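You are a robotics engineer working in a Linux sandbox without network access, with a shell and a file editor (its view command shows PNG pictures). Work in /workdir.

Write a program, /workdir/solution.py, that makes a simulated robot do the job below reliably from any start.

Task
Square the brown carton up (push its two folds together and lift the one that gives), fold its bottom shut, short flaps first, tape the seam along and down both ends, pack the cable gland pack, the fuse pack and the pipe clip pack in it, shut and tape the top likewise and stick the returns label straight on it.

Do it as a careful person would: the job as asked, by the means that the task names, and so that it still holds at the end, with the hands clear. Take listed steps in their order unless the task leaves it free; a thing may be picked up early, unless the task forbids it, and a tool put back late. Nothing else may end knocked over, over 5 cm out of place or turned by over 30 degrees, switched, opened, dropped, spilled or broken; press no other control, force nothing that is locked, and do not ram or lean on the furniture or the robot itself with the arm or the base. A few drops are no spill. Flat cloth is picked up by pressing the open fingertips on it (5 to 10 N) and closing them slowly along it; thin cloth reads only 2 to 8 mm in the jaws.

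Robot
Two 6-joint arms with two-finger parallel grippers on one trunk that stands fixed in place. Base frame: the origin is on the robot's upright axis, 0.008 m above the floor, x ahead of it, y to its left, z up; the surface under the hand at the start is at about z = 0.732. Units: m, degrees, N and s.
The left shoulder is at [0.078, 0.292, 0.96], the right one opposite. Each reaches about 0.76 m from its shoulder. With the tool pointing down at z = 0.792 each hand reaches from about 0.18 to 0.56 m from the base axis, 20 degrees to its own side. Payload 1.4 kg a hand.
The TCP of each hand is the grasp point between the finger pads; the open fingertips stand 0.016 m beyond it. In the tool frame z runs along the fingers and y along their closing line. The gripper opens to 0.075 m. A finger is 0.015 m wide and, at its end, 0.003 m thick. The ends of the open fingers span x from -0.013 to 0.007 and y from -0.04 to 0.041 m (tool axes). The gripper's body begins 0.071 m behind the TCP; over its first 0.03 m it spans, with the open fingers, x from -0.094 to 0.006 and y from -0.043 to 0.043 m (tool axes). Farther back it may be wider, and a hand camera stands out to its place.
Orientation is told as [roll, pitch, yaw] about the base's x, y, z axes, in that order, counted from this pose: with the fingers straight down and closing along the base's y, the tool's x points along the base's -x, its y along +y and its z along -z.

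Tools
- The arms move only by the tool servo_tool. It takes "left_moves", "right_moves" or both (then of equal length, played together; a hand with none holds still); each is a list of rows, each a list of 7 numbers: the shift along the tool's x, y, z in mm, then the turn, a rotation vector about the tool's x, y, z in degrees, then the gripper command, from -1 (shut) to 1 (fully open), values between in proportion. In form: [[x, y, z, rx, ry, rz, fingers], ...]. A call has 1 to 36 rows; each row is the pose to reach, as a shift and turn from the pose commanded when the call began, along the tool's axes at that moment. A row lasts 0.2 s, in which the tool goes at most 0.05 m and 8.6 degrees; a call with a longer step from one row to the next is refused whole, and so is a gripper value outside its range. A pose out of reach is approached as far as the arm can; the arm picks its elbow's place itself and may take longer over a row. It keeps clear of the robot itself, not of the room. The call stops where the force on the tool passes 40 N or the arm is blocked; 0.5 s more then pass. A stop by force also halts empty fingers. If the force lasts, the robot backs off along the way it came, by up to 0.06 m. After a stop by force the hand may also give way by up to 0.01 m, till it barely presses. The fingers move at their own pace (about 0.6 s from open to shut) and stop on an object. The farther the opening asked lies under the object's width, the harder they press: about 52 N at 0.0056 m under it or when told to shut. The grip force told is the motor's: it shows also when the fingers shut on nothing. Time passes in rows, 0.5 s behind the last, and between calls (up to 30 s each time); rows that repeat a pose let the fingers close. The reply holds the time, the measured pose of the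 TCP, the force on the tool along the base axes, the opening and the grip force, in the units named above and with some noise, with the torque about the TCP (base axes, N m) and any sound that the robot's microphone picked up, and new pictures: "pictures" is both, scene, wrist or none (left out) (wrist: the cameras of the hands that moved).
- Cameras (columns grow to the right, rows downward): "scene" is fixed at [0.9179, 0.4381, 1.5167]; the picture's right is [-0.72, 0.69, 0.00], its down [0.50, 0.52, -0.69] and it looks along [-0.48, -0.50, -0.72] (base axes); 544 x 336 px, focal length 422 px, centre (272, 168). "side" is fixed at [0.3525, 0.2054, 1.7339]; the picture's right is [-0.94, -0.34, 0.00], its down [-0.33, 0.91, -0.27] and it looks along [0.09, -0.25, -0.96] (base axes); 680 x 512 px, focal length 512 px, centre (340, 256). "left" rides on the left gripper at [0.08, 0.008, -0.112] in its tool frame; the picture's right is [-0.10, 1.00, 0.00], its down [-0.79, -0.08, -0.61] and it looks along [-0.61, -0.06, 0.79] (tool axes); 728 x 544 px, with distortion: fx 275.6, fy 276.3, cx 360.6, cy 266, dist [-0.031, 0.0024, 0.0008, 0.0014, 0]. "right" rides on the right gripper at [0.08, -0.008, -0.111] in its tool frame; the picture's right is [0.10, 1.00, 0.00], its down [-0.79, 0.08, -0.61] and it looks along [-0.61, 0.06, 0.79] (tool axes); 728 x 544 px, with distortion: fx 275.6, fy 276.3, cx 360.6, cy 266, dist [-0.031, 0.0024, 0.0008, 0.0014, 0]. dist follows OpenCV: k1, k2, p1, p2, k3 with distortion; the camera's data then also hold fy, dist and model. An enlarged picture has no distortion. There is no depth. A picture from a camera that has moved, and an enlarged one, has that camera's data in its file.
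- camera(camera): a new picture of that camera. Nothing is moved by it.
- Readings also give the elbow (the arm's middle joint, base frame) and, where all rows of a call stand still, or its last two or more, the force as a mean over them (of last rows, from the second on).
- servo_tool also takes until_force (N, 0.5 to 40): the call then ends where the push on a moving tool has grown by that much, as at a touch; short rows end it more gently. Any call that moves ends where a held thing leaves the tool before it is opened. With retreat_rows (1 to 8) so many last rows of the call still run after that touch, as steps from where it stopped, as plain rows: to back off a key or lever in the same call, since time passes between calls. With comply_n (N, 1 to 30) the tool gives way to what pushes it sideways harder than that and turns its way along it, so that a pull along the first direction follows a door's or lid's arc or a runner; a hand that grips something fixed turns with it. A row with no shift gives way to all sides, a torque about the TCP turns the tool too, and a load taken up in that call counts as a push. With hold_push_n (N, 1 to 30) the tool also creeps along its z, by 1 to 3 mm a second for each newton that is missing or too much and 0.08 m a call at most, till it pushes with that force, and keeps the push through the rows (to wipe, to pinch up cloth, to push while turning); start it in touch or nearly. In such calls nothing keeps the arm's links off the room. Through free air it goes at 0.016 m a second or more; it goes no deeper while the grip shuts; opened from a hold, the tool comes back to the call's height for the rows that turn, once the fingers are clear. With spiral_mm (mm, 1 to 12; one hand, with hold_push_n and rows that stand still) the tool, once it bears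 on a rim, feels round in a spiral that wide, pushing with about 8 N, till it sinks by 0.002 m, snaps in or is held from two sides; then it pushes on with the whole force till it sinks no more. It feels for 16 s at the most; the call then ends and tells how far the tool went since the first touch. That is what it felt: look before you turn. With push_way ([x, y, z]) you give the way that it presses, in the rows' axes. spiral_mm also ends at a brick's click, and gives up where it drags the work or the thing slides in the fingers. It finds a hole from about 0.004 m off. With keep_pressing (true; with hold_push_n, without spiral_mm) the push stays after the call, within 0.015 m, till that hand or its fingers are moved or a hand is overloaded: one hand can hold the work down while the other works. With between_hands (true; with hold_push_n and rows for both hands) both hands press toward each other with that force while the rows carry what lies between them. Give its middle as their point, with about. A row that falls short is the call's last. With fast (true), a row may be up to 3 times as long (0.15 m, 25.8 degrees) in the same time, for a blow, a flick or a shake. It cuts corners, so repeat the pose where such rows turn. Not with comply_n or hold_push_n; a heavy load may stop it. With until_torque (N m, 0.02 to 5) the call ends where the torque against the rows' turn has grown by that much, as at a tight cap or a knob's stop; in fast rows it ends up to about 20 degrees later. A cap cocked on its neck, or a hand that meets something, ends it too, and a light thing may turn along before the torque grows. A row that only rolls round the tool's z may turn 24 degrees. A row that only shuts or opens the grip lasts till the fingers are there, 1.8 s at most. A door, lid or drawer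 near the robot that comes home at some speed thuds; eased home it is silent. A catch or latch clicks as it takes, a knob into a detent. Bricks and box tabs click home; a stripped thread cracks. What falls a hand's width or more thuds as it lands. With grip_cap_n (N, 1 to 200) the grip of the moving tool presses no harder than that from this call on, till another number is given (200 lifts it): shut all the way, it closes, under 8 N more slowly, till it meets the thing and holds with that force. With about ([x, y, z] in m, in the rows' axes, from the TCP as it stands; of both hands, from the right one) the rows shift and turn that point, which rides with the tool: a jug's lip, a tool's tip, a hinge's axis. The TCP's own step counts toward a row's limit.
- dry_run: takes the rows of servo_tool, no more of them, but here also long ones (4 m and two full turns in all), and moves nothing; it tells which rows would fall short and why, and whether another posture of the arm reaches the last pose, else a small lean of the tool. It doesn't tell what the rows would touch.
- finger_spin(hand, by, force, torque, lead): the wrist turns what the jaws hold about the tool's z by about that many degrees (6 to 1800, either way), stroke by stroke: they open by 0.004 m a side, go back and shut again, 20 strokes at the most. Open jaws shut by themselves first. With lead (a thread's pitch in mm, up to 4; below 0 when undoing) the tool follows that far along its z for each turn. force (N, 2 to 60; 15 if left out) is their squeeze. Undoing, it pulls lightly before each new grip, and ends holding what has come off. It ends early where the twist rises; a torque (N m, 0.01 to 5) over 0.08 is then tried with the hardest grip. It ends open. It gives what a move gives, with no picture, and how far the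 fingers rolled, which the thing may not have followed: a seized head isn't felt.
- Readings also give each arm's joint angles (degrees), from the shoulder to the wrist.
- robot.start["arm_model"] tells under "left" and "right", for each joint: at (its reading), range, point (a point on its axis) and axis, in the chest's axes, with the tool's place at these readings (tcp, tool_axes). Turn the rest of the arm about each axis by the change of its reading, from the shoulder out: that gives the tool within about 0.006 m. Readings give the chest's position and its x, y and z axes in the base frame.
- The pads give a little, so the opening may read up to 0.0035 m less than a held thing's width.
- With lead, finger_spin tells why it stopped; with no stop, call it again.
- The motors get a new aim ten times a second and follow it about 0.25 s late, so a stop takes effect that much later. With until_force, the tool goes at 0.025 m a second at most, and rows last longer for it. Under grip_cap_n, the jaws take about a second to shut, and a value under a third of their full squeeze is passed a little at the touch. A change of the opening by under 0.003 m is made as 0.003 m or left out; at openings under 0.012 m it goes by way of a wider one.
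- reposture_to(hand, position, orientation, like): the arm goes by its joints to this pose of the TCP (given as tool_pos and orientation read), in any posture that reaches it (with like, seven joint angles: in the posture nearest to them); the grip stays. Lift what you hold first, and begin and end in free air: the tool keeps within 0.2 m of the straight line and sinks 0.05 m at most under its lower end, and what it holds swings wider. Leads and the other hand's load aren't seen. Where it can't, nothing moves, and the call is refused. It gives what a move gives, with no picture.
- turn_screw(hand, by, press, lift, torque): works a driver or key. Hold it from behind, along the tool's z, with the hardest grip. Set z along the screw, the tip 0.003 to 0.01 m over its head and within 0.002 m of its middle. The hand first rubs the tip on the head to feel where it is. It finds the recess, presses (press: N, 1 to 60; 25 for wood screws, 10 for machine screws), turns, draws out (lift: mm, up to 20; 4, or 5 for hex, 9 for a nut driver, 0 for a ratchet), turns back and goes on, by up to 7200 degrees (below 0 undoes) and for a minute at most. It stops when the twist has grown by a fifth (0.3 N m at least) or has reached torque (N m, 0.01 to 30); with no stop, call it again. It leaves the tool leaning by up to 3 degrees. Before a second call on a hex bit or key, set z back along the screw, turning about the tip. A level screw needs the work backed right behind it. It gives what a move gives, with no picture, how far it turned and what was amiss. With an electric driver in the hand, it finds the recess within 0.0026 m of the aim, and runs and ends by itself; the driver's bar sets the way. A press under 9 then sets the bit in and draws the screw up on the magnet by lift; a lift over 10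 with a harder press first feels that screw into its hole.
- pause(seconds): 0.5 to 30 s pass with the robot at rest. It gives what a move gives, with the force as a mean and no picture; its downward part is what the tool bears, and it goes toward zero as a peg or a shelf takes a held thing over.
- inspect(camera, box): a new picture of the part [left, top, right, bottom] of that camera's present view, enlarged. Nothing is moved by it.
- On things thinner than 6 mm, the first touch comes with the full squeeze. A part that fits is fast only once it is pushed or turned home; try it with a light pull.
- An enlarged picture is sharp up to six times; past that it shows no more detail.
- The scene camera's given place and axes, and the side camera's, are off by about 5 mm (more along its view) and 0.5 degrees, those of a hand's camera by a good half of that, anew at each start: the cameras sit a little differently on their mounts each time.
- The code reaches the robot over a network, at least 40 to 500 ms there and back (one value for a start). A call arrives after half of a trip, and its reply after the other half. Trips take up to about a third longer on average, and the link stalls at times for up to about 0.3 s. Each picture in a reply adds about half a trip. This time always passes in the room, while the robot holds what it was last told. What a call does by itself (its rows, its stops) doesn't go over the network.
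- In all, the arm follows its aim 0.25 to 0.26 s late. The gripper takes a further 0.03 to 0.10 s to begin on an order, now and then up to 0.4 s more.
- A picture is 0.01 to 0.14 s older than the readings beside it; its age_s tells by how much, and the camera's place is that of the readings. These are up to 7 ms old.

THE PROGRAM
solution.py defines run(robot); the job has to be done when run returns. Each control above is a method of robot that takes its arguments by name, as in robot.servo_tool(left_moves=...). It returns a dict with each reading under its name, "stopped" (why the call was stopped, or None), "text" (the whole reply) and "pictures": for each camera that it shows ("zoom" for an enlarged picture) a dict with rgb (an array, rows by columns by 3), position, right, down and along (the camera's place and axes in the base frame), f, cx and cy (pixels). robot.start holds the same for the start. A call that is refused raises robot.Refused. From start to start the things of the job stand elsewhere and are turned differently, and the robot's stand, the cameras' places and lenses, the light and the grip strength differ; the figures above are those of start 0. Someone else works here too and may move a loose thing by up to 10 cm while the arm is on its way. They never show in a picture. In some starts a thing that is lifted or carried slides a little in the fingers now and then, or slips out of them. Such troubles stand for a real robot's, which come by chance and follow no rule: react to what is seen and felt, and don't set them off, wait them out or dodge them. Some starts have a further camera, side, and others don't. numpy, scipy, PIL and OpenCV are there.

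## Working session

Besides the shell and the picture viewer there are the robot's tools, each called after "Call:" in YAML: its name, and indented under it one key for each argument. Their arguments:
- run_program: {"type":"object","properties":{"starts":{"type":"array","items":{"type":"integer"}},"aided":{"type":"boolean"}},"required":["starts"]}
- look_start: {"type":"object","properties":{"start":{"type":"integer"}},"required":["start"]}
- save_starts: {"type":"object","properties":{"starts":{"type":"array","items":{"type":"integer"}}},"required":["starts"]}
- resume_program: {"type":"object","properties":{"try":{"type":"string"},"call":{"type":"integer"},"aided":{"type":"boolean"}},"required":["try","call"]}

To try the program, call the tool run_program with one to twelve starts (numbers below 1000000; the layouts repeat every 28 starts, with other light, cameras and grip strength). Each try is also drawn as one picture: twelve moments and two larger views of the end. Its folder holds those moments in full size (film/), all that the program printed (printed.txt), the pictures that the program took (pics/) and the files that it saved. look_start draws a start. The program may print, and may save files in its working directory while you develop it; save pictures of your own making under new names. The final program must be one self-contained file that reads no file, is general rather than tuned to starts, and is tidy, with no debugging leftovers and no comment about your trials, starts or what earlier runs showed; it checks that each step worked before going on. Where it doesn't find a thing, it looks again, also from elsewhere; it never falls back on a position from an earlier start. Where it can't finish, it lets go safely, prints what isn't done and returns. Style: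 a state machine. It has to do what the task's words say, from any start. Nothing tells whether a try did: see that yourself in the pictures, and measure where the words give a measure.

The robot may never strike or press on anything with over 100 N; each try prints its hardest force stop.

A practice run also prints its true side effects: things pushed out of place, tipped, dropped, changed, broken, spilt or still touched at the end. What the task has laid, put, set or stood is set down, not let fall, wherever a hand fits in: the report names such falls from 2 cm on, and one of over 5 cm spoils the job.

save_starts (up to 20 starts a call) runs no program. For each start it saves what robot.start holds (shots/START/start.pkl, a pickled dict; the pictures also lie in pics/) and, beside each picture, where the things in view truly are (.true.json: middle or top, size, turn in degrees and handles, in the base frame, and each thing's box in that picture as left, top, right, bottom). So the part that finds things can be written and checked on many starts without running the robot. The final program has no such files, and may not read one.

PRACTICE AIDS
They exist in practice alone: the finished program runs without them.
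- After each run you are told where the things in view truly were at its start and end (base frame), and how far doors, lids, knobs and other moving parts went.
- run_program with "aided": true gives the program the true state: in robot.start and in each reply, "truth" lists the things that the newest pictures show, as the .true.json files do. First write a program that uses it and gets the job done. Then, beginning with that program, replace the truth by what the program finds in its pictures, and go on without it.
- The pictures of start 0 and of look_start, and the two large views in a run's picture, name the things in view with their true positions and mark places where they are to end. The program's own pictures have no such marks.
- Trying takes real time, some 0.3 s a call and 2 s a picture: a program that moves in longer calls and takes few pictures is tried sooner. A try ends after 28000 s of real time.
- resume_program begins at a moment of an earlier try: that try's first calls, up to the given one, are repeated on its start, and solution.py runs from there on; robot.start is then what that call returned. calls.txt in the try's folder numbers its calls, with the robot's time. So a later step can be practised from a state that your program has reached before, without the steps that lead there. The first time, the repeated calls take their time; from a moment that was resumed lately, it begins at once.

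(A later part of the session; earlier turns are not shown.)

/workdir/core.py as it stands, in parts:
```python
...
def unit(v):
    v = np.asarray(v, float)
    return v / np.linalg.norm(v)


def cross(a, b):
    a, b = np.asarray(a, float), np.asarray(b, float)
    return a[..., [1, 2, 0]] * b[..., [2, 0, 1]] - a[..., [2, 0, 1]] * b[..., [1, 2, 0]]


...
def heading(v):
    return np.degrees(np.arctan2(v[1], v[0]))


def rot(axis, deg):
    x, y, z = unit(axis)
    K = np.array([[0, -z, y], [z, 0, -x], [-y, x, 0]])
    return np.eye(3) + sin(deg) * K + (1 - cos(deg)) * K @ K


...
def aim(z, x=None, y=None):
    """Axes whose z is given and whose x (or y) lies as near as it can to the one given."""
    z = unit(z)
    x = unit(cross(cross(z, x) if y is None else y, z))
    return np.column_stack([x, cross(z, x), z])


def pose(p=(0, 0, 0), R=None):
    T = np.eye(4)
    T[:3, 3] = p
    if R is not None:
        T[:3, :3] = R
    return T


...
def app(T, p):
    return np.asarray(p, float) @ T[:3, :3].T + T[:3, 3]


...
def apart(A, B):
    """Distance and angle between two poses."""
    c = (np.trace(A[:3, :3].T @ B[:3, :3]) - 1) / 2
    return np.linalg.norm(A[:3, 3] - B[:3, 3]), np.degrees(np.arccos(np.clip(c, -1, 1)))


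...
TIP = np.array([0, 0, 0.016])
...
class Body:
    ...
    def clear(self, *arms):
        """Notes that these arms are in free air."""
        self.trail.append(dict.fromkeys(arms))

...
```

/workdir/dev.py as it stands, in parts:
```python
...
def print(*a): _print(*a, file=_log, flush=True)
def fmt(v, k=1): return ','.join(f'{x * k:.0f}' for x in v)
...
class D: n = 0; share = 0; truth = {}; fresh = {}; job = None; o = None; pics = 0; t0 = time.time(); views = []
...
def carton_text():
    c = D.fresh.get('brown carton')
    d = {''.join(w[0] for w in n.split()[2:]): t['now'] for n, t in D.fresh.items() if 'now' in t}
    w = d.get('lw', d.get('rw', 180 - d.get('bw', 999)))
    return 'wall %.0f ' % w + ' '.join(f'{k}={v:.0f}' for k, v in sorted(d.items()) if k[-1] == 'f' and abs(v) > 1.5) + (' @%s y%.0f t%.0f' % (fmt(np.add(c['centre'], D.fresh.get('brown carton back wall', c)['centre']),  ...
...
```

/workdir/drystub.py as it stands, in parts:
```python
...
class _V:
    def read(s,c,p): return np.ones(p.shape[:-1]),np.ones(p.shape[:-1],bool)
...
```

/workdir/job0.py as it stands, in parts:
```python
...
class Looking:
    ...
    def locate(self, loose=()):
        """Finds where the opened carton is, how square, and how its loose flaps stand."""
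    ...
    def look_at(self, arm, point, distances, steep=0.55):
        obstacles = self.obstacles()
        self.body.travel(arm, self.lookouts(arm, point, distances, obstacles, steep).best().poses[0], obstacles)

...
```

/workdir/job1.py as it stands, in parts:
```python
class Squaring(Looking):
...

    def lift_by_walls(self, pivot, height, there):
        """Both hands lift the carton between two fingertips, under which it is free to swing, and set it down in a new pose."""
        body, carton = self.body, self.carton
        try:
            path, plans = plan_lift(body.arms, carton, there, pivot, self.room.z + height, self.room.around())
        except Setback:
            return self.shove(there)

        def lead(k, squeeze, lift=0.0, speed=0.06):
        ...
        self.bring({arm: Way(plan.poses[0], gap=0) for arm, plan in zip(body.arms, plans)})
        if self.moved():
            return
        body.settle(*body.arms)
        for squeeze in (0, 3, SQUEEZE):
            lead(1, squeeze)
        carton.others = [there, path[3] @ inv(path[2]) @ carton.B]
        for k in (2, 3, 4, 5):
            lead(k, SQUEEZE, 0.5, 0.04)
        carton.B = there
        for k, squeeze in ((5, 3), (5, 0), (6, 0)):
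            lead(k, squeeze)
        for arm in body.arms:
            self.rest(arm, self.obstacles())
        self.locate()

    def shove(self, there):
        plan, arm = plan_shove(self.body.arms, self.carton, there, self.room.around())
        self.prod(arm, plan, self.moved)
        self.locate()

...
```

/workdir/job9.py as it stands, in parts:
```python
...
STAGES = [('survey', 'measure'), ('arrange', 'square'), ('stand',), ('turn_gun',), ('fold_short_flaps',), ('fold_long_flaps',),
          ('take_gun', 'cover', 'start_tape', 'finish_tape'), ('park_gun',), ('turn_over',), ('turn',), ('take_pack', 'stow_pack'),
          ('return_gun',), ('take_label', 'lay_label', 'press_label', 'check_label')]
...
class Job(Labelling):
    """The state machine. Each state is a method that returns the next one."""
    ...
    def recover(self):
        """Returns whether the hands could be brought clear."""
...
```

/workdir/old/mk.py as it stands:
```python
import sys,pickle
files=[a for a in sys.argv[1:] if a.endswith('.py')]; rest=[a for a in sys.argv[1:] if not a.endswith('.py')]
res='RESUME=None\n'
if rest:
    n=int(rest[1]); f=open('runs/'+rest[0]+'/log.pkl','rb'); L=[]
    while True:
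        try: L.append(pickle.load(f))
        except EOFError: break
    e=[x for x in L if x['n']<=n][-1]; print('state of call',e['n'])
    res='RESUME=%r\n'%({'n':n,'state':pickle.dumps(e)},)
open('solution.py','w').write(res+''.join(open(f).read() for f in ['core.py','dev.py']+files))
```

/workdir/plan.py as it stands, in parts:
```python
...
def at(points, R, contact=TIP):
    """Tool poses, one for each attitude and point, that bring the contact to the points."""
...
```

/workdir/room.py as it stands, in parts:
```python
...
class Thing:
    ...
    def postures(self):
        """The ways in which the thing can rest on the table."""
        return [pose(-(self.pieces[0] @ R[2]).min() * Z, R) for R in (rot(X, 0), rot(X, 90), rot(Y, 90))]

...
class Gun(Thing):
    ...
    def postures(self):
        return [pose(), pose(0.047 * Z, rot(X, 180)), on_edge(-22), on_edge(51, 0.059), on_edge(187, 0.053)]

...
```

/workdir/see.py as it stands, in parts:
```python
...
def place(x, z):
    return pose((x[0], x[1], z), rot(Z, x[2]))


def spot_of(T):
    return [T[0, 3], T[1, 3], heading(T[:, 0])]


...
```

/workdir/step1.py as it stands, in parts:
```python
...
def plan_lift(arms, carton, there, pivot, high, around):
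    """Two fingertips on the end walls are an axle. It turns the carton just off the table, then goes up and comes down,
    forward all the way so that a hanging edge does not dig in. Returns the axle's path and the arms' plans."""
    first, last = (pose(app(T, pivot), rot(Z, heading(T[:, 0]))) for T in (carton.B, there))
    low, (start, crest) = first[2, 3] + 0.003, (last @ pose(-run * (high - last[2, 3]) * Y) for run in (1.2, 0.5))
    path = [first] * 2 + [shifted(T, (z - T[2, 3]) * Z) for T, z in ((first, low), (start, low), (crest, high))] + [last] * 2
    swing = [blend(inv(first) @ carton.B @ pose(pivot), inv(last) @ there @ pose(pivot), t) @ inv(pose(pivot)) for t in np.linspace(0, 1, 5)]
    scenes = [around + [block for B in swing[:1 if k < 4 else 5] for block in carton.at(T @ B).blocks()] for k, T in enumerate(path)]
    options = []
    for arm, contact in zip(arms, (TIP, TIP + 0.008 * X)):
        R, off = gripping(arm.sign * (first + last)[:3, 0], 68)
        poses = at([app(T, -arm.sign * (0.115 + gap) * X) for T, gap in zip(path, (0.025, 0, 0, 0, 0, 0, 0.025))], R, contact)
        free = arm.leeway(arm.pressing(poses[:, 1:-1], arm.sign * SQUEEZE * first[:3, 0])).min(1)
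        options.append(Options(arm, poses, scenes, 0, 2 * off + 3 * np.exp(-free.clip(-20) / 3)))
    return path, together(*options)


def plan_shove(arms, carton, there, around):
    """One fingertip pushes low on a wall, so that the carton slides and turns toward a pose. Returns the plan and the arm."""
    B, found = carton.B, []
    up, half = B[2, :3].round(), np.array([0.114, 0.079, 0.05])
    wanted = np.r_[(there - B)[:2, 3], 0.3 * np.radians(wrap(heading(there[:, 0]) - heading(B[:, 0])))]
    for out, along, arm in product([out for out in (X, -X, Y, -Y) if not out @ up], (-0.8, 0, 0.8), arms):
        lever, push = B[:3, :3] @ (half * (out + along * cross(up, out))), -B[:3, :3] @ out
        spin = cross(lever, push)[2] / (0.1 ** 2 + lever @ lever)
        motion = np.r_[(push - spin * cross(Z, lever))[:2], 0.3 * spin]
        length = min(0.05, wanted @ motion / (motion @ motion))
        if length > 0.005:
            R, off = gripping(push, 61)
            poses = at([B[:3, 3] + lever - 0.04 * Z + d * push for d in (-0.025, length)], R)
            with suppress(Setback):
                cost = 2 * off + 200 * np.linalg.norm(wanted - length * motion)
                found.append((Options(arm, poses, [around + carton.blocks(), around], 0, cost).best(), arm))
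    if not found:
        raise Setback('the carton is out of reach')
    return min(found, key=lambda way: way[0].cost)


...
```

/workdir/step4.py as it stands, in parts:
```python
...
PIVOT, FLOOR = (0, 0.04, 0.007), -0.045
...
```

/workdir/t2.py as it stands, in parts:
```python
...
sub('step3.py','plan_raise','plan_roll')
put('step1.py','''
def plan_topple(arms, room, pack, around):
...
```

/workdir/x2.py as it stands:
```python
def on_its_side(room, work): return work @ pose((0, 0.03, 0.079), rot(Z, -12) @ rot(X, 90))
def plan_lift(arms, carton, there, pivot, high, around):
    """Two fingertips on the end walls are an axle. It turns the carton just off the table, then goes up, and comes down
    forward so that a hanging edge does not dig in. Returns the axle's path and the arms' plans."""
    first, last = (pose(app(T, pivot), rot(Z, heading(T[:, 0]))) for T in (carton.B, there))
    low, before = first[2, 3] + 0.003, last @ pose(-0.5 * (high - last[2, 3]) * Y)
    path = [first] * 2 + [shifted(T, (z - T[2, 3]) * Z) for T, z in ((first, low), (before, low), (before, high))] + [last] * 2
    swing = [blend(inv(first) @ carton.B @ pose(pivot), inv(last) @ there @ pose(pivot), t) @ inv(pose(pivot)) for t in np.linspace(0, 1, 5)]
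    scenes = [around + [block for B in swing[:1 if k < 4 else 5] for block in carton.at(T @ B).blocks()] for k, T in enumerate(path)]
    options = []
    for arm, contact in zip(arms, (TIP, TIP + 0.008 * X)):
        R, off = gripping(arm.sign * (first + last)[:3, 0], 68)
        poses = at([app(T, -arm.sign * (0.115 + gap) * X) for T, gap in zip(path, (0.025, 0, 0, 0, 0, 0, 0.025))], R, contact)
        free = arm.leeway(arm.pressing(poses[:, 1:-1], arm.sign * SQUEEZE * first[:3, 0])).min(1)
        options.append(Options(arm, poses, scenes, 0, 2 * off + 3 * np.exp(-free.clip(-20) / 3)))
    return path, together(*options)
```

Call:
resume_program:
  try: "165_start442"
  call: 320
  aided: true

```text
start 442: the program ran to its end; ended at 610 s after 31 calls; force stops 0; side effects: none; picture: runs/166_start442/film.png
truly, at the start (base frame, m): brown carton middle [0.388, 0.018, 0.737], turned -83.0 degrees; cable gland pack middle [0.335, 0.222, 0.755], turned -67.0 degrees; brown carton inside top [0.344, 0.013, 0.813], turned -83.0 degrees; fuse pack middle [0.437, 0.198, 0.745], turned -172.0 degrees; pipe clip pack middle [0.287, 0.366, 0.754], turned -46.0 degrees; returns label middle [0.553, 0.252, 0.81], turned -97.0 degrees; brown carton front bottom flap middle [0.3, 0.007, 0.737], turned to 0.0 degrees (shut 90.0, open 0.0); brown carton left bottom flap middle [0.299, 0.043, 0.743], turned to 0.0 degrees (shut 90.0, open 0.0); brown carton left wall middle [0.384, 0.053, 0.743], turned to 2.0 degrees (shut 90.0, open 0.0); brown carton back bottom flap middle [0.318, -0.141, 0.746], turned to 0.0 degrees (shut 90.0, open 0.0); brown carton back wall middle [0.406, -0.131, 0.746], turned to 178.0 degrees (shut 90.0, open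 0.0); brown carton right wall middle [0.41, -0.166, 0.739], turned to 2.0 degrees (shut 90.0, open 0.0); brown carton left top flap middle [0.468, 0.063, 0.743], turned to 0.0 degrees (shut 90.0, open 0.0); brown carton front top flap middle [0.476, 0.029, 0.737], turned to 0.0 degrees (shut 90.0, open 0.0); brown carton back top flap middle [0.494, -0.12, 0.746], turned to 0.0 degrees (shut 90.0, open 0.0); brown carton right top flap middle [0.495, -0.155, 0.739], turned to -0.0 degrees (shut 90.0, open 0.0)
truly, at the end (base frame, m): brown carton middle [0.348, -0.246, 0.861], turned 21.0 degrees; cable gland pack middle [0.335, 0.222, 0.755], turned -67.0 degrees; brown carton inside top [0.321, -0.174, 0.906], turned 21.0 degrees; fuse pack middle [0.437, 0.198, 0.745], turned -172.0 degrees; pipe clip pack middle [0.287, 0.366, 0.754], turned -46.0 degrees; returns label middle [0.553, 0.252, 0.81], turned -97.0 degrees; brown carton front bottom flap middle [0.334, -0.21, 0.912], turned to 90.2 degrees (shut 90.0, open 0.0); brown carton left bottom flap middle [0.254, -0.2, 0.908], turned to 89.9 degrees (shut 90.0, open 0.0); brown carton back bottom flap middle [0.311, -0.136, 0.912], turned to 90.2 degrees (shut 90.0, open 0.0); brown carton left wall middle [0.218, -0.213, 0.861], turned to 88.0 degrees (shut 90.0, open 0.0); brown carton right bottom flap middle [0.391, -0.146, 0.908], turned to 89.9 degrees (shut 90.0, open 0.0); brown carton back wall middle [0.298, -0.101, 0.861], turned to 92.0 degrees (shut 90.0, open 0.0); brown carton right wall middle [0.427, -0.133, 0.861], turned to 88.0 degrees (shut 90.0, open 0.0); brown carton front top flap middle [0.348, -0.245, 0.772], turned to 1.0 degrees (shut 90.0, open 0.0); brown carton left top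 flap middle [0.218, -0.213, 0.776], turned to 0.0 degrees (shut 90.0, open 0.0); brown carton back top flap middle [0.298, -0.1, 0.772], turned to -0.4 degrees (shut 90.0, open 0.0)
truly, parts that move: brown carton front bottom flap turns from 90 (shut) to 0 (open) degrees: 0 at the start, 0 to 90.3 on the way, 90.2 at the end; brown carton left bottom flap turns from 90 (shut) to 0 (open) degrees: 0 at the start, 0 to 115.4 on the way, 89.9 at the end; brown carton left wall turns from 90 (shut) to 0 (open) degrees: 2 at the start, 2 to 135 on the way, 88 at the end; brown carton back bottom flap turns from 90 (shut) to 0 (open) degrees: 0 at the start, -8.2 to 90.3 on the way, 90.2 at the end; brown carton back wall turns from 90 (shut) to 0 (open) degrees: 178 at the start, 45 to 178 on the way, 92 at the end; brown carton right wall turns from 90 (shut) to 0 (open) degrees: 2 at the start, 2 to 135 on the way, 88 at the end; brown carton left top flap turns from 90 (shut) to 0 (open) degrees: 0 at the start, 0 to 0 on the way, 0 at the end; brown carton front top flap turns from 90 (shut) to 0 (open) degrees: 0 at the start, -1.8 to 1.9 on the way, 1 at the end
```

```bash
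cd /workdir && W=150 ./lt 166_442 60 | grep -v "^~\|travel"
```

```text
= 314 turn_over 479s @429,-88,861 y-42 t90
= 314 turn 479s @429,-88,861 y-42 t90
!SHORT 315 left  row 5 (row 5: the arm would meet the robot's body; short by 0.007 m and 1.0 degrees)
turn: an arm has fallen short
  317 come_away l 268,-175,842 e -20,-10,-1 F 6,-3,-1 | r 522,-210,860 e 72,340,47 F -99,-135,60 g 49 # @397,-143,868 y-10 t90 
!SHORT 319 right row 5 (row 5: joint 6 at its end (1 is at the shoulder); short by 0.017 m and 5.0 degrees)
recover: an arm has fallen short
  321 come_away l 304,300,1022 e -4,-0,0 F -0,1,3 | r 474,-260,794 e -2,2,2 F 1,-0,-1 # @351,-184,861 y16 t90 
  323 retrace r 474,-260,794 e -2,2,2 F 1,-0,-1 # @351,-184,861 y16 t90 
!reach 324 right [ -21.   69.   60.   90.   30. -120.]
!SHORT 324 right  5 (row 5: joint 4, 6 at its end (1 is at the shoulder); short by 0.009 m and 2.0 degrees)
!RECOVER 325 Setback('an arm has fallen short') ['come_away:2871', 'come_away:2716', 'retrace:2765', 'move:399', 'play:2836', 'play:441']
recover: an arm has fallen short
  326 come_away l 304,300,1022 e -4,-0,0 F -0,1,3 | r 471,-304,778 e -0,0,-0 F 0,-0,0 g 50 # @351,-184,861 y16 t90 
  328 retrace r 471,-304,778 e -0,0,-0 F 0,-0,0 g 50 # @351,-184,861 y16 t90 
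= 329 turn 501s @351,-184,861 y16 t90
  337 lead l 312,-33,855 e 0,-3,1 F 3,-3,-3 | r 486,-185,858 e -0,-1,-3 F 0,1,-0 # @347,-182,861 y16 t90 
  338 lead l 317,-37,863 e 5,-7,9 F 2,-2,-2 | r 475,-176,857 e -11,7,-3 F -1,0,0 # @338,-178,861 y18 t90 
  339 lead l 325,-45,880 e 14,-15,25 F 1,-1,0 | r 460,-165,862 e -26,19,2 F -0,0,1 # @323,-174,861 y21 t90 
  340 lead l 314,-34,891 e 3,-4,6 F -0,0,-0 | r 481,-180,865 e -5,3,-2 F -0,-1,0 # @323,-174,861 y21 t90 
  341 lead l 287,-5,889 e 1,1,-0 F -5,6,4 | r 510,-207,873 e -2,0,1 F -0,-0,-1 # @323,-174,861 y21 t90 
  342 lead l 287,-5,939 e 1,1,-1 F -5,6,4 | r 511,-207,921 e -1,1,-1 F 0,-1,0 # @323,-174,861 y21 t90 
!SETBACK 342 the carton has slipped from between the hands ['turn:2521', 'lift_by_walls:2242', 'lead:2235']
turn: the carton has slipped from between the hands
  343 come_away l 287,-5,939 e 1,1,-1 F -5,6,4 | r 511,-207,922 e -1,0,-0 F 0,-0,-0 # @323,-174,861 y21 t90 
= 345 turn 521s @323,-174,861 y21 t90
Not done: pack the cable gland pack, pack the fuse pack, pack the pipe clip pack, fold the top, tape the top, put the tape gun back, stick the label o
= end 345 521s @323,-174,861 y21 t90
```

```bash
cd /workdir && python3 mk.py until=turn 165_start442 'turn#1' x2.py; cat x2.py | head -12
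```

```text
resume 165_start442 320

def on_its_side(room, work): return work @ pose((0, 0.03, 0.079), rot(Z, -12) @ rot(X, 90))
def plan_lift(arms, carton, there, pivot, high, around):
    """Two fingertips on the end walls are an axle. It turns the carton just off the table, then goes up, and comes down
    forward so that a hanging edge does not dig in. Returns the axle's path and the arms' plans."""
    first, last = (pose(app(T, pivot), rot(Z, heading(T[:, 0]))) for T in (carton.B, there))
    low, before = first[2, 3] + 0.003, last @ pose(-0.5 * (high - last[2, 3]) * Y)
    path = [first] * 2 + [shifted(T, (z - T[2, 3]) * Z) for T, z in ((first, low), (before, low), (before, high))] + [last] * 2
    swing = [blend(inv(first) @ carton.B @ pose(pivot), inv(last) @ there @ pose(pivot), t) @ inv(pose(pivot)) for t in np.linspace(0, 1, 5)]
    scenes = [around + [block for B in swing[:1 if k < 4 else 5] for block in carton.at(T @ B).blocks()] for k, T in enumerate(path)]
    options = []
    for arm, contact in zip(arms, (TIP, TIP + 0.008 * X)):
```

Call:
resume_program:
  try: "165_start442"
  call: 320
  aided: true

```text
start 442: the program ran to its end; ended at 584 s after 22 calls; force stops 0; side effects: none; picture: runs/167_start442/film.png
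truly, at the start (base frame, m): brown carton middle [0.388, 0.018, 0.737], turned -83.0 degrees; cable gland pack middle [0.335, 0.222, 0.755], turned -67.0 degrees; brown carton inside top [0.344, 0.013, 0.813], turned -83.0 degrees; fuse pack middle [0.437, 0.198, 0.745], turned -172.0 degrees; pipe clip pack middle [0.287, 0.366, 0.754], turned -46.0 degrees; returns label middle [0.553, 0.252, 0.81], turned -97.0 degrees; brown carton front bottom flap middle [0.3, 0.007, 0.737], turned to 0.0 degrees (shut 90.0, open 0.0); brown carton left bottom flap middle [0.299, 0.043, 0.743], turned to 0.0 degrees (shut 90.0, open 0.0); brown carton left wall middle [0.384, 0.053, 0.743], turned to 2.0 degrees (shut 90.0, open 0.0); brown carton back bottom flap middle [0.318, -0.141, 0.746], turned to 0.0 degrees (shut 90.0, open 0.0); brown carton back wall middle [0.406, -0.131, 0.746], turned to 178.0 degrees (shut 90.0, open 0.0); brown carton right wall middle [0.41, -0.166, 0.739], turned to 2.0 degrees (shut 90.0, open 0.0); brown carton left top flap middle [0.468, 0.063, 0.743], turned to 0.0 degrees (shut 90.0, open 0.0); brown carton front top flap middle [0.476, 0.029, 0.737], turned to 0.0 degrees (shut 90.0, open 0.0); brown carton back top flap middle [0.494, -0.12, 0.746], turned to 0.0 degrees (shut 90.0, open 0.0); brown carton right top flap middle [0.495, -0.155, 0.739], turned to -0.0 degrees (shut 90.0, open 0.0)
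truly, at the end (base frame, m): brown carton middle [0.455, -0.072, 0.89], turned -58.0 degrees; cable gland pack middle [0.335, 0.222, 0.755], turned -67.0 degrees; fuse pack middle [0.437, 0.198, 0.745], turned -172.0 degrees; pipe clip pack middle [0.287, 0.366, 0.754], turned -46.0 degrees; returns label middle [0.553, 0.252, 0.81], turned -97.0 degrees; brown carton front top flap middle [0.38, -0.119, 0.889], turned to 1.4 degrees (shut 90.0, open 0.0); brown carton right top flap middle [0.444, -0.214, 0.814], turned to 0.0 degrees (shut 90.0, open 0.0); brown carton right wall middle [0.516, -0.169, 0.813], turned to 88.1 degrees (shut 90.0, open 0.0); brown carton left top flap middle [0.325, -0.025, 0.813], turned to -0.0 degrees (shut 90.0, open 0.0); brown carton back top flap middle [0.382, -0.123, 0.737], turned to 1.3 degrees (shut 90.0, open 0.0); brown carton left wall middle [0.397, 0.021, 0.813], turned to 88.1 degrees (shut 90.0, open 0.0); brown carton front bottom flap middle [0.498, -0.045, 0.852], turned to 90.2 degrees (shut 90.0, open 0.0); brown carton right bottom flap middle [0.535, -0.111, 0.812], turned to 89.9 degrees (shut 90.0, open 0.0); blue tape gun middle [0.483, -0.492, 0.764], turned 49.0 degrees; label feeder middle [0.579, 0.249, 0.772], turned -97.0 degrees; brown carton left bottom flap middle [0.456, 0.013, 0.814], turned to 89.9 degrees (shut 90.0, open 0.0)
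truly, parts that move: brown carton front bottom flap turns from 90 (shut) to 0 (open) degrees: 0 at the start, 0 to 90.3 on the way, 90.2 at the end; brown carton left bottom flap turns from 90 (shut) to 0 (open) degrees: 0 at the start, 0 to 89.9 on the way, 89.9 at the end; brown carton left wall turns from 90 (shut) to 0 (open) degrees: 2 at the start, 2 to 88.1 on the way, 88.1 at the end; brown carton back bottom flap turns from 90 (shut) to 0 (open) degrees: 0 at the start, 0 to 90.2 on the way, 90.2 at the end; brown carton back wall turns from 90 (shut) to 0 (open) degrees: 178 at the start, 91.9 to 178 on the way, 91.9 at the end; brown carton right wall turns from 90 (shut) to 0 (open) degrees: 2 at the start, 2 to 88.1 on the way, 88.1 at the end; brown carton left top flap turns from 90 (shut) to 0 (open) degrees: 0 at the start, 0 to 0 on the way, -0 at the end; brown carton front top flap turns from 90 (shut) to 0 (open) degrees: 0 at the start, 0 to 1.6 on the way, 1.4 at the end
```

```bash
cd /workdir && W=150 ./lt 167_442 60 | grep -v "^~\|travel"
```

```text
= 320 turn 1s @429,-88,861 y-42 t90
  327 lead l 308,-38,853 e -2,-0,-1 F 5,-6,-5 | r 485,-191,859 e -1,-0,-2 F 0,0,-0 # @430,-89,861 y-42 t90 
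  328 lead l 309,-38,853 e -1,-0,-1 F 7,-7,-4 | r 483,-190,858 e -2,1,-2 F -2,2,-0 # @430,-89,861 y-42 t90 
  329 lead l 310,-38,853 e 0,0,-1 F 7,-7,-2 | r 482,-189,859 e -3,2,-2 F -5,4,0 # @428,-89,861 y-42 t90 
  330 lead l 310,-38,858 e 0,-0,1 F 6,-5,-0 | r 482,-189,860 e -3,2,-3 F -6,4,1 # @428,-90,862 y-41 t90 
  331 lead l 356,8,864 e -0,-3,7 F 2,-4,1 | r 483,-181,860 e -0,0,-3 F -4,6,0 # @456,-72,862 y-55 t91 
  332 lead l 356,10,924 e 1,-2,3 F 3,-5,0 | r 483,-181,929 e -0,1,1 F -4,6,1 # @436,-88,876 y-58 t168 
  333 lead l 385,27,858 e 0,-2,5 F 4,-5,1 | r 513,-162,865 e 1,2,5 F -3,6,-0 # @456,-74,814 y-58 t180 
  334 lead l 384,28,855 e -0,-2,1 F 0,-1,1 | r 515,-163,862 e 3,1,2 F -2,3,-1 # @456,-74,814 y-58 t180 
  335 lead l 385,30,853 e 1,-0,-1 F -0,-0,-0 | r 517,-164,862 e 5,-0,2 F -1,0,-1 # @456,-74,814 y-58 t180 
  336 lead l 371,50,854 e -1,-1,0 F -6,6,6 | r 524,-184,860 e -1,1,1 F 0,-1,0 # @456,-74,814 y-58 t180 
= 342 turn 40s @455,-72,890 y-58 t180
Not done: pack the cable gland pack, pack the fuse pack, pack the pipe clip pack, fold the top, tape the top, put the tape gun back, stick the label o
= end 342 40s @455,-72,890 y-58 t180
```

```bash
cd /workdir && python3 - <<'E'
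s=open('step1.py').read(); f=s[s.index('def plan_lift'):s.index('def plan_shove')].replace('for run in (1.2, 0.5)','for run in RUNS')
open('x2.py','w').write('\n'+f+'''
def probe(self):
    global RUNS, SQUEEZE
    there = on_its_side(self.room, self.work); up = self.work @ pose(0.127 * Z, rot(Z, 3) @ rot(X, 180))
    def attempt(name, *a):
        for _ in range(3):
            n=D.n; was=self.carton.B
            try: self.lift_by_walls(*a); r='ok'
            except Setback as e:
                r=str(e); self.recover()
                below = place(spot_of(there), self.room.z)
                self.carton.B, self.carton.others = there, [B for y in (-0.06, 0.09) for B in self.carton.postures(below @ pose(y * Y))]
                self.look_at(self.left, app(there, -0.11 * X), (0.36, 0.43)); self.locate()
            if r!='ok' or apart(was,self.carton.B)[1]>60: break
        print('TRIAL',name,n,r,carton_text())
    for runs,S in TRIALS:
        if self.carton.B[2,2]>-0.5:
            RUNS,SQUEEZE=(0,0),7; attempt('back',(0,0,-0.025),0.185,up@pose(R=rot(Z,8)))
        if self.carton.B[2,2]<-0.5:
            RUNS,SQUEEZE=runs,S; attempt(str((runs,S)),PIVOT,0.187,there)
N,O=(1.2,0.5),(0.5,0.5)
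TRIALS=[(N,7),(N,7),(O,7),(N,7),(O,7),(N,7),(O,7)]
Job.probe=probe; STAGES.append(('probe',))
''')
E
python3 mk.py 165_start442 'turn#1' as=probe x2.py; sed -n 20,34p runs/152_start105/calls.txt | cut -c1-60; tail -22 runs/152_start105/calls.txt | cut -c1-60
```

```text
resume 165_start442 320
20 26.8 s camera
21 34.5 s servo_tool
22 34.7 s camera
23 38.3 s servo_tool
24 38.5 s camera
25 41.8 s servo_tool
26 42.0 s camera
27 47.6 s servo_tool
28 47.8 s camera
29 49.6 s servo_tool
30 49.8 s camera
31 51.8 s servo_tool
32 52.0 s camera
33 54.8 s servo_tool
34 55.0 s camera
379 551.6 s inspect
380 552.8 s servo_tool
381 553.1 s inspect
382 554.1 s servo_tool
383 554.4 s inspect
384 555.5 s servo_tool
385 555.8 s inspect
386 556.9 s servo_tool
387 557.1 s inspect
388 558.2 s servo_tool
389 558.5 s inspect
390 559.5 s servo_tool
391 559.8 s inspect
392 560.8 s servo_tool
393 561.1 s inspect
394 562.1 s servo_tool
395 562.4 s inspect
396 563.5 s servo_tool
397 563.8 s inspect
398 564.8 s servo_tool
399 565.1 s inspect
400 568.2 s servo_tool
```

Call:
resume_program:
  try: "165_start442"
  call: 320
  aided: true

```text
start 442: the program ran to its end; ended at 1098 s after 315 calls; force stops 0; side effects: none; picture: runs/168_start442/film.png
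truly, at the start (base frame, m): brown carton middle [0.388, 0.018, 0.737], turned -83.0 degrees; cable gland pack middle [0.335, 0.222, 0.755], turned -67.0 degrees; brown carton inside top [0.344, 0.013, 0.813], turned -83.0 degrees; fuse pack middle [0.437, 0.198, 0.745], turned -172.0 degrees; pipe clip pack middle [0.287, 0.366, 0.754], turned -46.0 degrees; returns label middle [0.553, 0.252, 0.81], turned -97.0 degrees; brown carton front bottom flap middle [0.3, 0.007, 0.737], turned to 0.0 degrees (shut 90.0, open 0.0); brown carton left bottom flap middle [0.299, 0.043, 0.743], turned to 0.0 degrees (shut 90.0, open 0.0); brown carton left wall middle [0.384, 0.053, 0.743], turned to 2.0 degrees (shut 90.0, open 0.0); brown carton back bottom flap middle [0.318, -0.141, 0.746], turned to 0.0 degrees (shut 90.0, open 0.0); brown carton back wall middle [0.406, -0.131, 0.746], turned to 178.0 degrees (shut 90.0, open 0.0); brown carton right wall middle [0.41, -0.166, 0.739], turned to 2.0 degrees (shut 90.0, open 0.0); brown carton left top flap middle [0.468, 0.063, 0.743], turned to 0.0 degrees (shut 90.0, open 0.0); brown carton front top flap middle [0.476, 0.029, 0.737], turned to 0.0 degrees (shut 90.0, open 0.0); brown carton back top flap middle [0.494, -0.12, 0.746], turned to 0.0 degrees (shut 90.0, open 0.0); brown carton right top flap middle [0.495, -0.155, 0.739], turned to -0.0 degrees (shut 90.0, open 0.0)
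truly, at the end (base frame, m): brown carton middle [0.396, -0.087, 0.89], turned -55.0 degrees; cable gland pack middle [0.335, 0.222, 0.755], turned -67.0 degrees; fuse pack middle [0.437, 0.198, 0.745], turned -172.0 degrees; pipe clip pack middle [0.287, 0.366, 0.754], turned -46.0 degrees; returns label middle [0.553, 0.252, 0.81], turned -97.0 degrees; brown carton front top flap middle [0.323, -0.138, 0.889], turned to 1.3 degrees (shut 90.0, open 0.0); brown carton left wall middle [0.334, 0.003, 0.813], turned to 88.1 degrees (shut 90.0, open 0.0); brown carton left bottom flap middle [0.394, -0.002, 0.814], turned to 89.7 degrees (shut 90.0, open 0.0); brown carton right top flap middle [0.392, -0.229, 0.814], turned to 0.0 degrees (shut 90.0, open 0.0); brown carton left top flap middle [0.264, -0.046, 0.813], turned to -0.0 degrees (shut 90.0, open 0.0); brown carton front bottom flap middle [0.438, -0.058, 0.852], turned to 89.9 degrees (shut 90.0, open 0.0); brown carton right wall middle [0.461, -0.181, 0.813], turned to 88.1 degrees (shut 90.0, open 0.0); brown carton back bottom flap middle [0.441, -0.062, 0.775], turned to 89.9 degrees (shut 90.0, open 0.0); brown carton right bottom flap middle [0.478, -0.123, 0.812], turned to 89.7 degrees (shut 90.0, open 0.0); brown carton back top flap middle [0.326, -0.142, 0.737], turned to 1.0 degrees (shut 90.0, open 0.0); brown carton back wall middle [0.399, -0.091, 0.737], turned to 91.9 degrees (shut 90.0, open 0.0)
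truly, parts that move: brown carton front bottom flap turns from 90 (shut) to 0 (open) degrees: 0 at the start, 0 to 90.3 on the way, 89.9 at the end; brown carton left bottom flap turns from 90 (shut) to 0 (open) degrees: 0 at the start, 0 to 89.9 on the way, 89.7 at the end; brown carton left wall turns from 90 (shut) to 0 (open) degrees: 2 at the start, 2 to 88.1 on the way, 88.1 at the end; brown carton back bottom flap turns from 90 (shut) to 0 (open) degrees: 0 at the start, 0 to 90.2 on the way, 89.9 at the end; brown carton back wall turns from 90 (shut) to 0 (open) degrees: 178 at the start, 91.9 to 178 on the way, 91.9 at the end; brown carton right wall turns from 90 (shut) to 0 (open) degrees: 2 at the start, 2 to 88.1 on the way, 88.1 at the end; brown carton left top flap turns from 90 (shut) to 0 (open) degrees: 0 at the start, 0 to 0 on the way, -0 at the end; brown carton front top flap turns from 90 (shut) to 0 (open) degrees: 0 at the start, 0 to 1.6 on the way, 1.3 at the end
```

```bash
cd /workdir && grep TRIAL runs/168_start442/log.txt | sed 's/wall [0-9]* [^@]*@/@/'; grep " lead " runs/168_start442/log.txt | sed 's/wall [0-9]* [^@]*@/@/; s/ g 0//g' | awk '{split($4,a,","); if (a[3]>905) print}' | cut -c1-140 | head -40
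```

```text
TRIAL ((1.2, 0.5), 7) 320 the carton has slipped from between the hands @420,-100,814 y-59 t180
TRIAL back 345 ok @439,-89,861 y-52 t90
TRIAL ((1.2, 0.5), 7) 369 the carton has slipped from between the hands @354,-134,814 y-58 t180
TRIAL back 393 ok @444,-83,861 y-52 t90
TRIAL ((0.5, 0.5), 7) 416 the carton has slipped from between the hands @408,-87,814 y-55 t180
TRIAL back 442 ok @437,-92,861 y-52 t90
TRIAL ((1.2, 0.5), 7) 465 the carton has slipped from between the hands @396,-88,814 y-54 t180
TRIAL back 489 ok @440,-89,861 y-52 t90
TRIAL ((0.5, 0.5), 7) 513 the carton has slipped from between the hands @402,-85,814 y-54 t180
TRIAL back 537 ok @439,-90,861 y-52 t90
TRIAL ((1.2, 0.5), 7) 561 the carton has slipped from between the hands @398,-90,814 y-53 t180
TRIAL back 586 ok @438,-91,861 y-52 t90
TRIAL ((0.5, 0.5), 7) 609 the carton has slipped from between the hands @398,-89,814 y-55 t180
  333 lead l 357,10,927 e 2,-2,5 F 3,-6,-0 | r 482,-182,926 e -1,-0,-1 F -4,6,1 # @450,-77,880 y-58 t146 
  335 lead l 383,28,906 e -2,-2,1 F -1,1,0 | r 510,-160,900 e -2,4,1 F 0,-1,0 # @420,-100,814 y-59 t180 
  336 lead l 366,59,909 e -0,-1,-1 F -4,4,3 | r 530,-191,907 e -1,2,3 F 0,-1,-0 # @420,-100,814 y-59 t180 
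  337 lead l 366,59,960 e -1,-1,-0 F -4,4,3 | r 529,-191,951 e -1,2,-3 F -1,-1,1 # @420,-100,814 y-59 t180 
  359 lead l 362,6,921 e 4,2,1 F 4,-6,-0 | r 509,-173,925 e -0,1,0 F -5,5,1 # @446,-86,893 y-52 t77 
  382 lead l 368,-0,952 e 12,-12,30 F -0,1,1 | r 468,-159,940 e -16,23,13 F -0,-1,1 # @354,-134,814 y-58 t180 
  383 lead l 354,11,958 e -2,-1,1 F -1,2,1 | r 483,-178,947 e -2,4,3 F 0,-1,0 # @354,-134,814 y-58 t180 
  384 lead l 335,41,962 e -2,-0,-0 F -2,3,2 | r 503,-209,951 e 0,3,1 F -1,-1,0 # @354,-134,814 y-58 t180 
  385 lead l 337,41,967 e -1,-0,-0 F -1,1,1 | r 504,-210,956 e 1,2,1 F -1,-1,0 # @354,-134,814 y-58 t180 
  406 lead l 361,6,920 e 3,1,-0 F 4,-5,0 | r 508,-171,921 e -1,2,-3 F -4,5,1 # @444,-85,892 y-52 t90 
  431 lead l 371,1,955 e 16,-10,33 F 1,-2,-1 | r 466,-160,933 e -18,22,7 F -1,-1,2 # @408,-87,814 y-55 t180 
  432 lead l 355,12,960 e -1,0,0 F -0,1,0 | r 486,-179,944 e 1,3,6 F -0,-1,-0 # @408,-87,814 y-55 t180 
  433 lead l 336,42,964 e -1,1,-0 F -1,1,1 | r 503,-210,944 e -0,2,1 F -0,-1,0 # @408,-87,814 y-55 t180 
  434 lead l 336,42,970 e -1,1,-0 F -0,0,0 | r 502,-210,948 e -1,2,0 F 0,-1,0 # @408,-87,814 y-55 t180 
  455 lead l 362,5,922 e 4,1,3 F 5,-7,-1 | r 507,-173,923 e -1,-1,-2 F -4,5,1 # @444,-88,894 y-53 t74 
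  478 lead l 368,-1,951 e 12,-13,29 F -1,2,1 | r 465,-160,937 e -19,23,11 F 0,-1,1 # @396,-88,814 y-54 t180 
  479 lead l 355,11,957 e -1,-1,1 F -1,2,1 | r 482,-179,945 e -2,3,3 F 0,-1,0 # @396,-88,814 y-54 t180 
  480 lead l 337,40,961 e -0,-1,-1 F -3,5,2 | r 502,-210,949 e -1,2,1 F -1,-1,-0 # @396,-88,814 y-54 t180 
  481 lead l 337,41,966 e -0,-1,-0 F -1,1,1 | r 502,-211,954 e -1,1,2 F -0,-1,-0 # @396,-88,814 y-54 t180 
  503 lead l 361,5,919 e 4,1,-1 F 5,-8,-1 | r 507,-173,923 e -0,0,-3 F -5,5,1 # @448,-86,892 y-52 t73 
  526 lead l 372,1,954 e 16,-10,32 F 1,-3,-1 | r 466,-162,932 e -18,21,6 F 0,-0,2 # @402,-85,814 y-54 t180 
  527 lead l 355,12,959 e -0,0,0 F -0,-0,-0 | r 483,-178,941 e -2,5,4 F -0,-1,0 # @402,-85,814 y-54 t180 
  528 lead l 337,40,963 e -1,-1,-1 F -2,4,2 | r 502,-211,944 e -1,1,2 F -0,-1,-0 # @402,-85,814 y-54 t180 
  529 lead l 336,41,969 e -1,-0,0 F -1,2,1 | r 502,-211,948 e -1,1,1 F 0,-1,-0 # @402,-85,814 y-54 t180 
  551 lead l 361,6,919 e 3,2,-1 F 4,-7,-1 | r 507,-172,924 e -0,1,-1 F -5,5,1 # @446,-87,891 y-52 t77 
  574 lead l 359,10,926 e 3,-2,5 F 3,-6,-0 | r 484,-183,926 e -0,-0,0 F -4,6,1 # @456,-76,898 y-59 t135 
  578 lead l 365,60,944 e -1,1,1 F 1,-1,-1 | r 532,-192,956 e -0,2,3 F 0,-1,-0 # @398,-90,814 y-53 t180 
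  599 lead l 361,6,920 e 4,1,0 F 4,-6,-1 | r 507,-173,922 e -1,-0,-4 F -4,5,1 # @443,-89,892 y-52 t76 
  624 lead l 369,3,949 e 14,-9,27 F 2,-4,-1 | r 467,-162,934 e -18,21,7 F 0,-0,2 # @398,-89,814 y-55 t180 
  625 lead l 356,12,955 e -0,0,1 F 1,-2,-1 | r 483,-178,944 e -1,4,6 F 0,-1,-0 # @398,-89,814 y-55 t180 
  626 lead l 338,41,960 e 0,-1,0 F -1,2,1 | r 502,-210,946 e -1,2,2 F -0,-1,-0 # @398,-89,814 y-55 t180 
  627 lead l 338,42,965 e 0,1,1 F 1,-2,-1 | r 503,-211,951 e 0,1,3 F -0,-1,-0 # @398,-89,814 y-55 t180 
```

```bash
cd /workdir && python3 - <<'E'
s=open('step1.py').read(); f=s[s.index('def plan_lift'):s.index('def plan_shove')].replace('for run in (1.2, 0.5)','for run in P["runs"]').replace("        poses = at(","""        want=P.get(arm.name)
        if want:
            x,y,z=((arm.sign*last[:3,0])@R).T; off=((heading((z,x))-want[0])**2+(heading((z,y))-want[1])**2)/100
        poses = at(""")
j=open('job1.py').read(); g=j[j.index('    def lift_by_walls'):j.index('    def shove')].replace("            lead(k, SQUEEZE, 0.5, 0.04)\n","            lead(k, SQUEEZE, 0.5, 0.04)\n            if k>2: rel(self,4 if k==4 else 1)\n")
open('x2a.py','w').write('\n'+f+'class _T:\n'+g+'''
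Job.lift_by_walls=_T.lift_by_walls
REL=[]
def rel(self,n):
    for i in range(n):
        self.body.robot.camera(camera='side' if 'side' in self.eyes.fixed else 'scene')
        T=D.truth; c=lambda s:np.array(T['brown carton'+s]['centre']); ok=all('brown carton'+s in D.fresh for s in ('',' back wall',' left wall'))
        m=(c('')+c(' back wall'))/2; x=unit(m-c(' left wall')); y=unit(c('')-c(' back wall')); R=aim(cross(x,y),x=x); l,r=self.body.arms
        def pr(a):
            u,v,w=(a.sign*x)@a.T[:3,:3]; return '%d/%d'%(heading((w,u)),heading((w,v)))
        REL.append((pr(l)+' '+pr(r)+' ')*(n>1 and i==0)+'%s/%s a%.0f%s'%(fmt(((app(l.T,TIP)-m)@R)[1:],1000),fmt(((app(r.T,TIP+.008*X)-m)@R)[1:],1000),heading((-R[2,2],R[2,1])),'' if ok else '?'))
        if n>1: time.sleep(0.3)
def probe(self):
    global P, SQUEEZE
    up = self.work @ pose(0.127 * Z, rot(Z, 3) @ rot(X, 180))
    def attempt(name, *a):
        REL.clear()
        for _ in range(3):
            n=D.n; was=self.carton.B
            try: self.lift_by_walls(*a); r='ok'
            except Setback as e:
                r='SLIP' if 'slipped' in str(e) else str(e); self.recover()
                below = place(spot_of(there), self.room.z)
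                self.carton.B, self.carton.others = there, [B for y in (-0.06, 0.09) for B in self.carton.postures(below @ pose(y * Y))]
                self.look_at(self.left, app(there, -0.11 * X), (0.36, 0.43)); self.locate()
            if r!='ok' or apart(was,self.carton.B)[1]>60: break
        print('TRIAL',name,n,r,' | '.join(REL))
    for trial in TRIALS:
        there = self.work @ pose((0, trial.get('y',0.04), 0.079), rot(Z, trial.get('yaw',-12)) @ rot(X, 90))
        if self.carton.B[2,2]>-0.5:
            P,SQUEEZE=dict(runs=(0,0)),7; attempt('back',(0,0,-0.025),0.185,up@pose(R=rot(Z,trial.get('back',8))))
        if self.carton.B[2,2]<-0.5:
            P={'runs':(1.2,0.5),**trial}; SQUEEZE=P.get('S',7); attempt(str(trial),P.get('pivot',PIVOT),P.get('h',0.187),there)
Job.probe=probe; STAGES.append(('probe',))
''')
E
echo "TRIALS=[dict(S=10),dict(yaw=-5,back=15),dict(pivot=(0,0.028,0.007),h=0.18),dict(right=(23,-37)),dict(left=(0,10)),dict(right=(15,25)),dict()]" > x2.py
python3 mk.py 165_start442 'turn#1' as=probe x2a.py x2.py
```

```text
resume 165_start442 320
```

Call:
resume_program:
  try: "165_start442"
  call: 320
  aided: true

```text
start 442: the program ran to its end; ended at 1086 s after 337 calls; force stops 0; side effects: none; picture: runs/169_start442/film.png
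truly, at the start (base frame, m): brown carton middle [0.388, 0.018, 0.737], turned -83.0 degrees; cable gland pack middle [0.335, 0.222, 0.755], turned -67.0 degrees; brown carton inside top [0.344, 0.013, 0.813], turned -83.0 degrees; fuse pack middle [0.437, 0.198, 0.745], turned -172.0 degrees; pipe clip pack middle [0.287, 0.366, 0.754], turned -46.0 degrees; returns label middle [0.553, 0.252, 0.81], turned -97.0 degrees; brown carton front bottom flap middle [0.3, 0.007, 0.737], turned to 0.0 degrees (shut 90.0, open 0.0); brown carton left bottom flap middle [0.299, 0.043, 0.743], turned to 0.0 degrees (shut 90.0, open 0.0); brown carton left wall middle [0.384, 0.053, 0.743], turned to 2.0 degrees (shut 90.0, open 0.0); brown carton back bottom flap middle [0.318, -0.141, 0.746], turned to 0.0 degrees (shut 90.0, open 0.0); brown carton back wall middle [0.406, -0.131, 0.746], turned to 178.0 degrees (shut 90.0, open 0.0); brown carton right wall middle [0.41, -0.166, 0.739], turned to 2.0 degrees (shut 90.0, open 0.0); brown carton left top flap middle [0.468, 0.063, 0.743], turned to 0.0 degrees (shut 90.0, open 0.0); brown carton front top flap middle [0.476, 0.029, 0.737], turned to 0.0 degrees (shut 90.0, open 0.0); brown carton back top flap middle [0.494, -0.12, 0.746], turned to 0.0 degrees (shut 90.0, open 0.0); brown carton right top flap middle [0.495, -0.155, 0.739], turned to -0.0 degrees (shut 90.0, open 0.0)
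truly, at the end (base frame, m): brown carton middle [0.432, -0.067, 0.89], turned -53.0 degrees; cable gland pack middle [0.335, 0.222, 0.755], turned -67.0 degrees; fuse pack middle [0.437, 0.198, 0.745], turned -172.0 degrees; pipe clip pack middle [0.287, 0.366, 0.754], turned -46.0 degrees; returns label middle [0.553, 0.252, 0.81], turned -97.0 degrees; brown carton left wall middle [0.366, 0.02, 0.813], turned to 88.2 degrees (shut 90.0, open 0.0); brown carton front top flap middle [0.361, -0.121, 0.889], turned to 1.3 degrees (shut 90.0, open 0.0); brown carton left bottom flap middle [0.426, 0.018, 0.814], turned to 89.7 degrees (shut 90.0, open 0.0); brown carton left top flap middle [0.298, -0.032, 0.813], turned to -0.0 degrees (shut 90.0, open 0.0); brown carton front bottom flap middle [0.472, -0.037, 0.852], turned to 89.8 degrees (shut 90.0, open 0.0); brown carton right top flap middle [0.433, -0.21, 0.814], turned to 0.0 degrees (shut 90.0, open 0.0); brown carton back bottom flap middle [0.475, -0.04, 0.775], turned to 89.8 degrees (shut 90.0, open 0.0); brown carton right wall middle [0.501, -0.158, 0.813], turned to 88.2 degrees (shut 90.0, open 0.0); label feeder middle [0.579, 0.249, 0.772], turned -97.0 degrees; brown carton back top flap middle [0.364, -0.125, 0.737], turned to 1.2 degrees (shut 90.0, open 0.0); brown carton back wall middle [0.435, -0.071, 0.737], turned to 91.8 degrees (shut 90.0, open 0.0)
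truly, parts that move: brown carton front bottom flap turns from 90 (shut) to 0 (open) degrees: 0 at the start, 0 to 90.3 on the way, 89.8 at the end; brown carton left bottom flap turns from 90 (shut) to 0 (open) degrees: 0 at the start, 0 to 89.9 on the way, 89.7 at the end; brown carton left wall turns from 90 (shut) to 0 (open) degrees: 2 at the start, 2 to 88.2 on the way, 88.2 at the end; brown carton back bottom flap turns from 90 (shut) to 0 (open) degrees: 0 at the start, 0 to 90.2 on the way, 89.8 at the end; brown carton back wall turns from 90 (shut) to 0 (open) degrees: 178 at the start, 91.8 to 178 on the way, 91.8 at the end; brown carton right wall turns from 90 (shut) to 0 (open) degrees: 2 at the start, 2 to 88.2 on the way, 88.2 at the end; brown carton left top flap turns from 90 (shut) to 0 (open) degrees: 0 at the start, 0 to 0 on the way, -0 at the end; brown carton front top flap turns from 90 (shut) to 0 (open) degrees: 0 at the start, 0 to 1.6 on the way, 1.3 at the end
```

```bash
cd /workdir && grep "TRIAL\|CRASH" runs/169_start442/log.txt | cut -c1-250
```

```text
TRIAL {'S': 10} 320 ok 38,-0/46,8 a1 | -18/1 11/40 44,8/40,7 a98 | 45,8/43,8 a77 | 46,7/43,10 a67 | 46,9/44,9 a73 | 47,11/43,9 a90
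TRIAL back 349 SLIP 4,-10/1,-20 a90
TRIAL back 373 ok 6,-15/4,-21 a90 | -23/-10 32/37 12,-33/8,-22 a24 | 10,-36/9,-24 a8 | 9,-38/8,-23 a5 | 10,-37/9,-24 a7 | 8,-29/9,-23 a0
TRIAL {'pivot': (0, 0.028, 0.007), 'h': 0.18} 404 ok 24,-0/33,10 a0 | 3/-29 27/38 28,-4/29,7 a84 | 29,-4/31,8 a60 | 29,-3/30,8 a65 | 29,-3/30,7 a75 | 36,4/30,6 a90
TRIAL back 433 ok 0,-13/-2,-19 a89 | -21/-9 20/43 3,-33/-2,-21 a19 | -1,-37/-1,-23 a1 | -5,-39/-1,-24 a-15 | -3,-39/-1,-24 a-5 | -1,-31/0,-22 a0
TRIAL {'right': (23, -37)} 464 SLIP 45,6/46,9 a2
TRIAL back 489 SLIP 1,-16/-1,-20 a88 | -28/11 32/40 2,-33/1,-24 a23 | 1,-36/0,-24 a11 | -3,-40/1,-25 a-11 | -3,-41/1,-26 a-16
TRIAL {'left': (0, 10)} 518 SLIP 36,3/46,8 a2
TRIAL back 545 ok -0,-12/-0,-21 a88 | -31/0 22/42 6,-33/1,-21 a23 | 3,-38/4,-21 a-2 | 1,-40/4,-22 a-13 | 2,-40/3,-24 a-8 | 3,-27/3,-23 a0
TRIAL {'right': (15, 25)} 576 SLIP 44,4/45,7 a1
TRIAL back 603 ok -2,-11/-3,-19 a88 | -22/-10 21/43 2,-33/-1,-20 a16 | 2,-36/-0,-21 a6 | -4,-40/1,-23 a-15 | -5,-41/-0,-23 a-16 | -0,-29/-1,-22 a0
TRIAL {} 632 SLIP 43,2/45,9 a1
```

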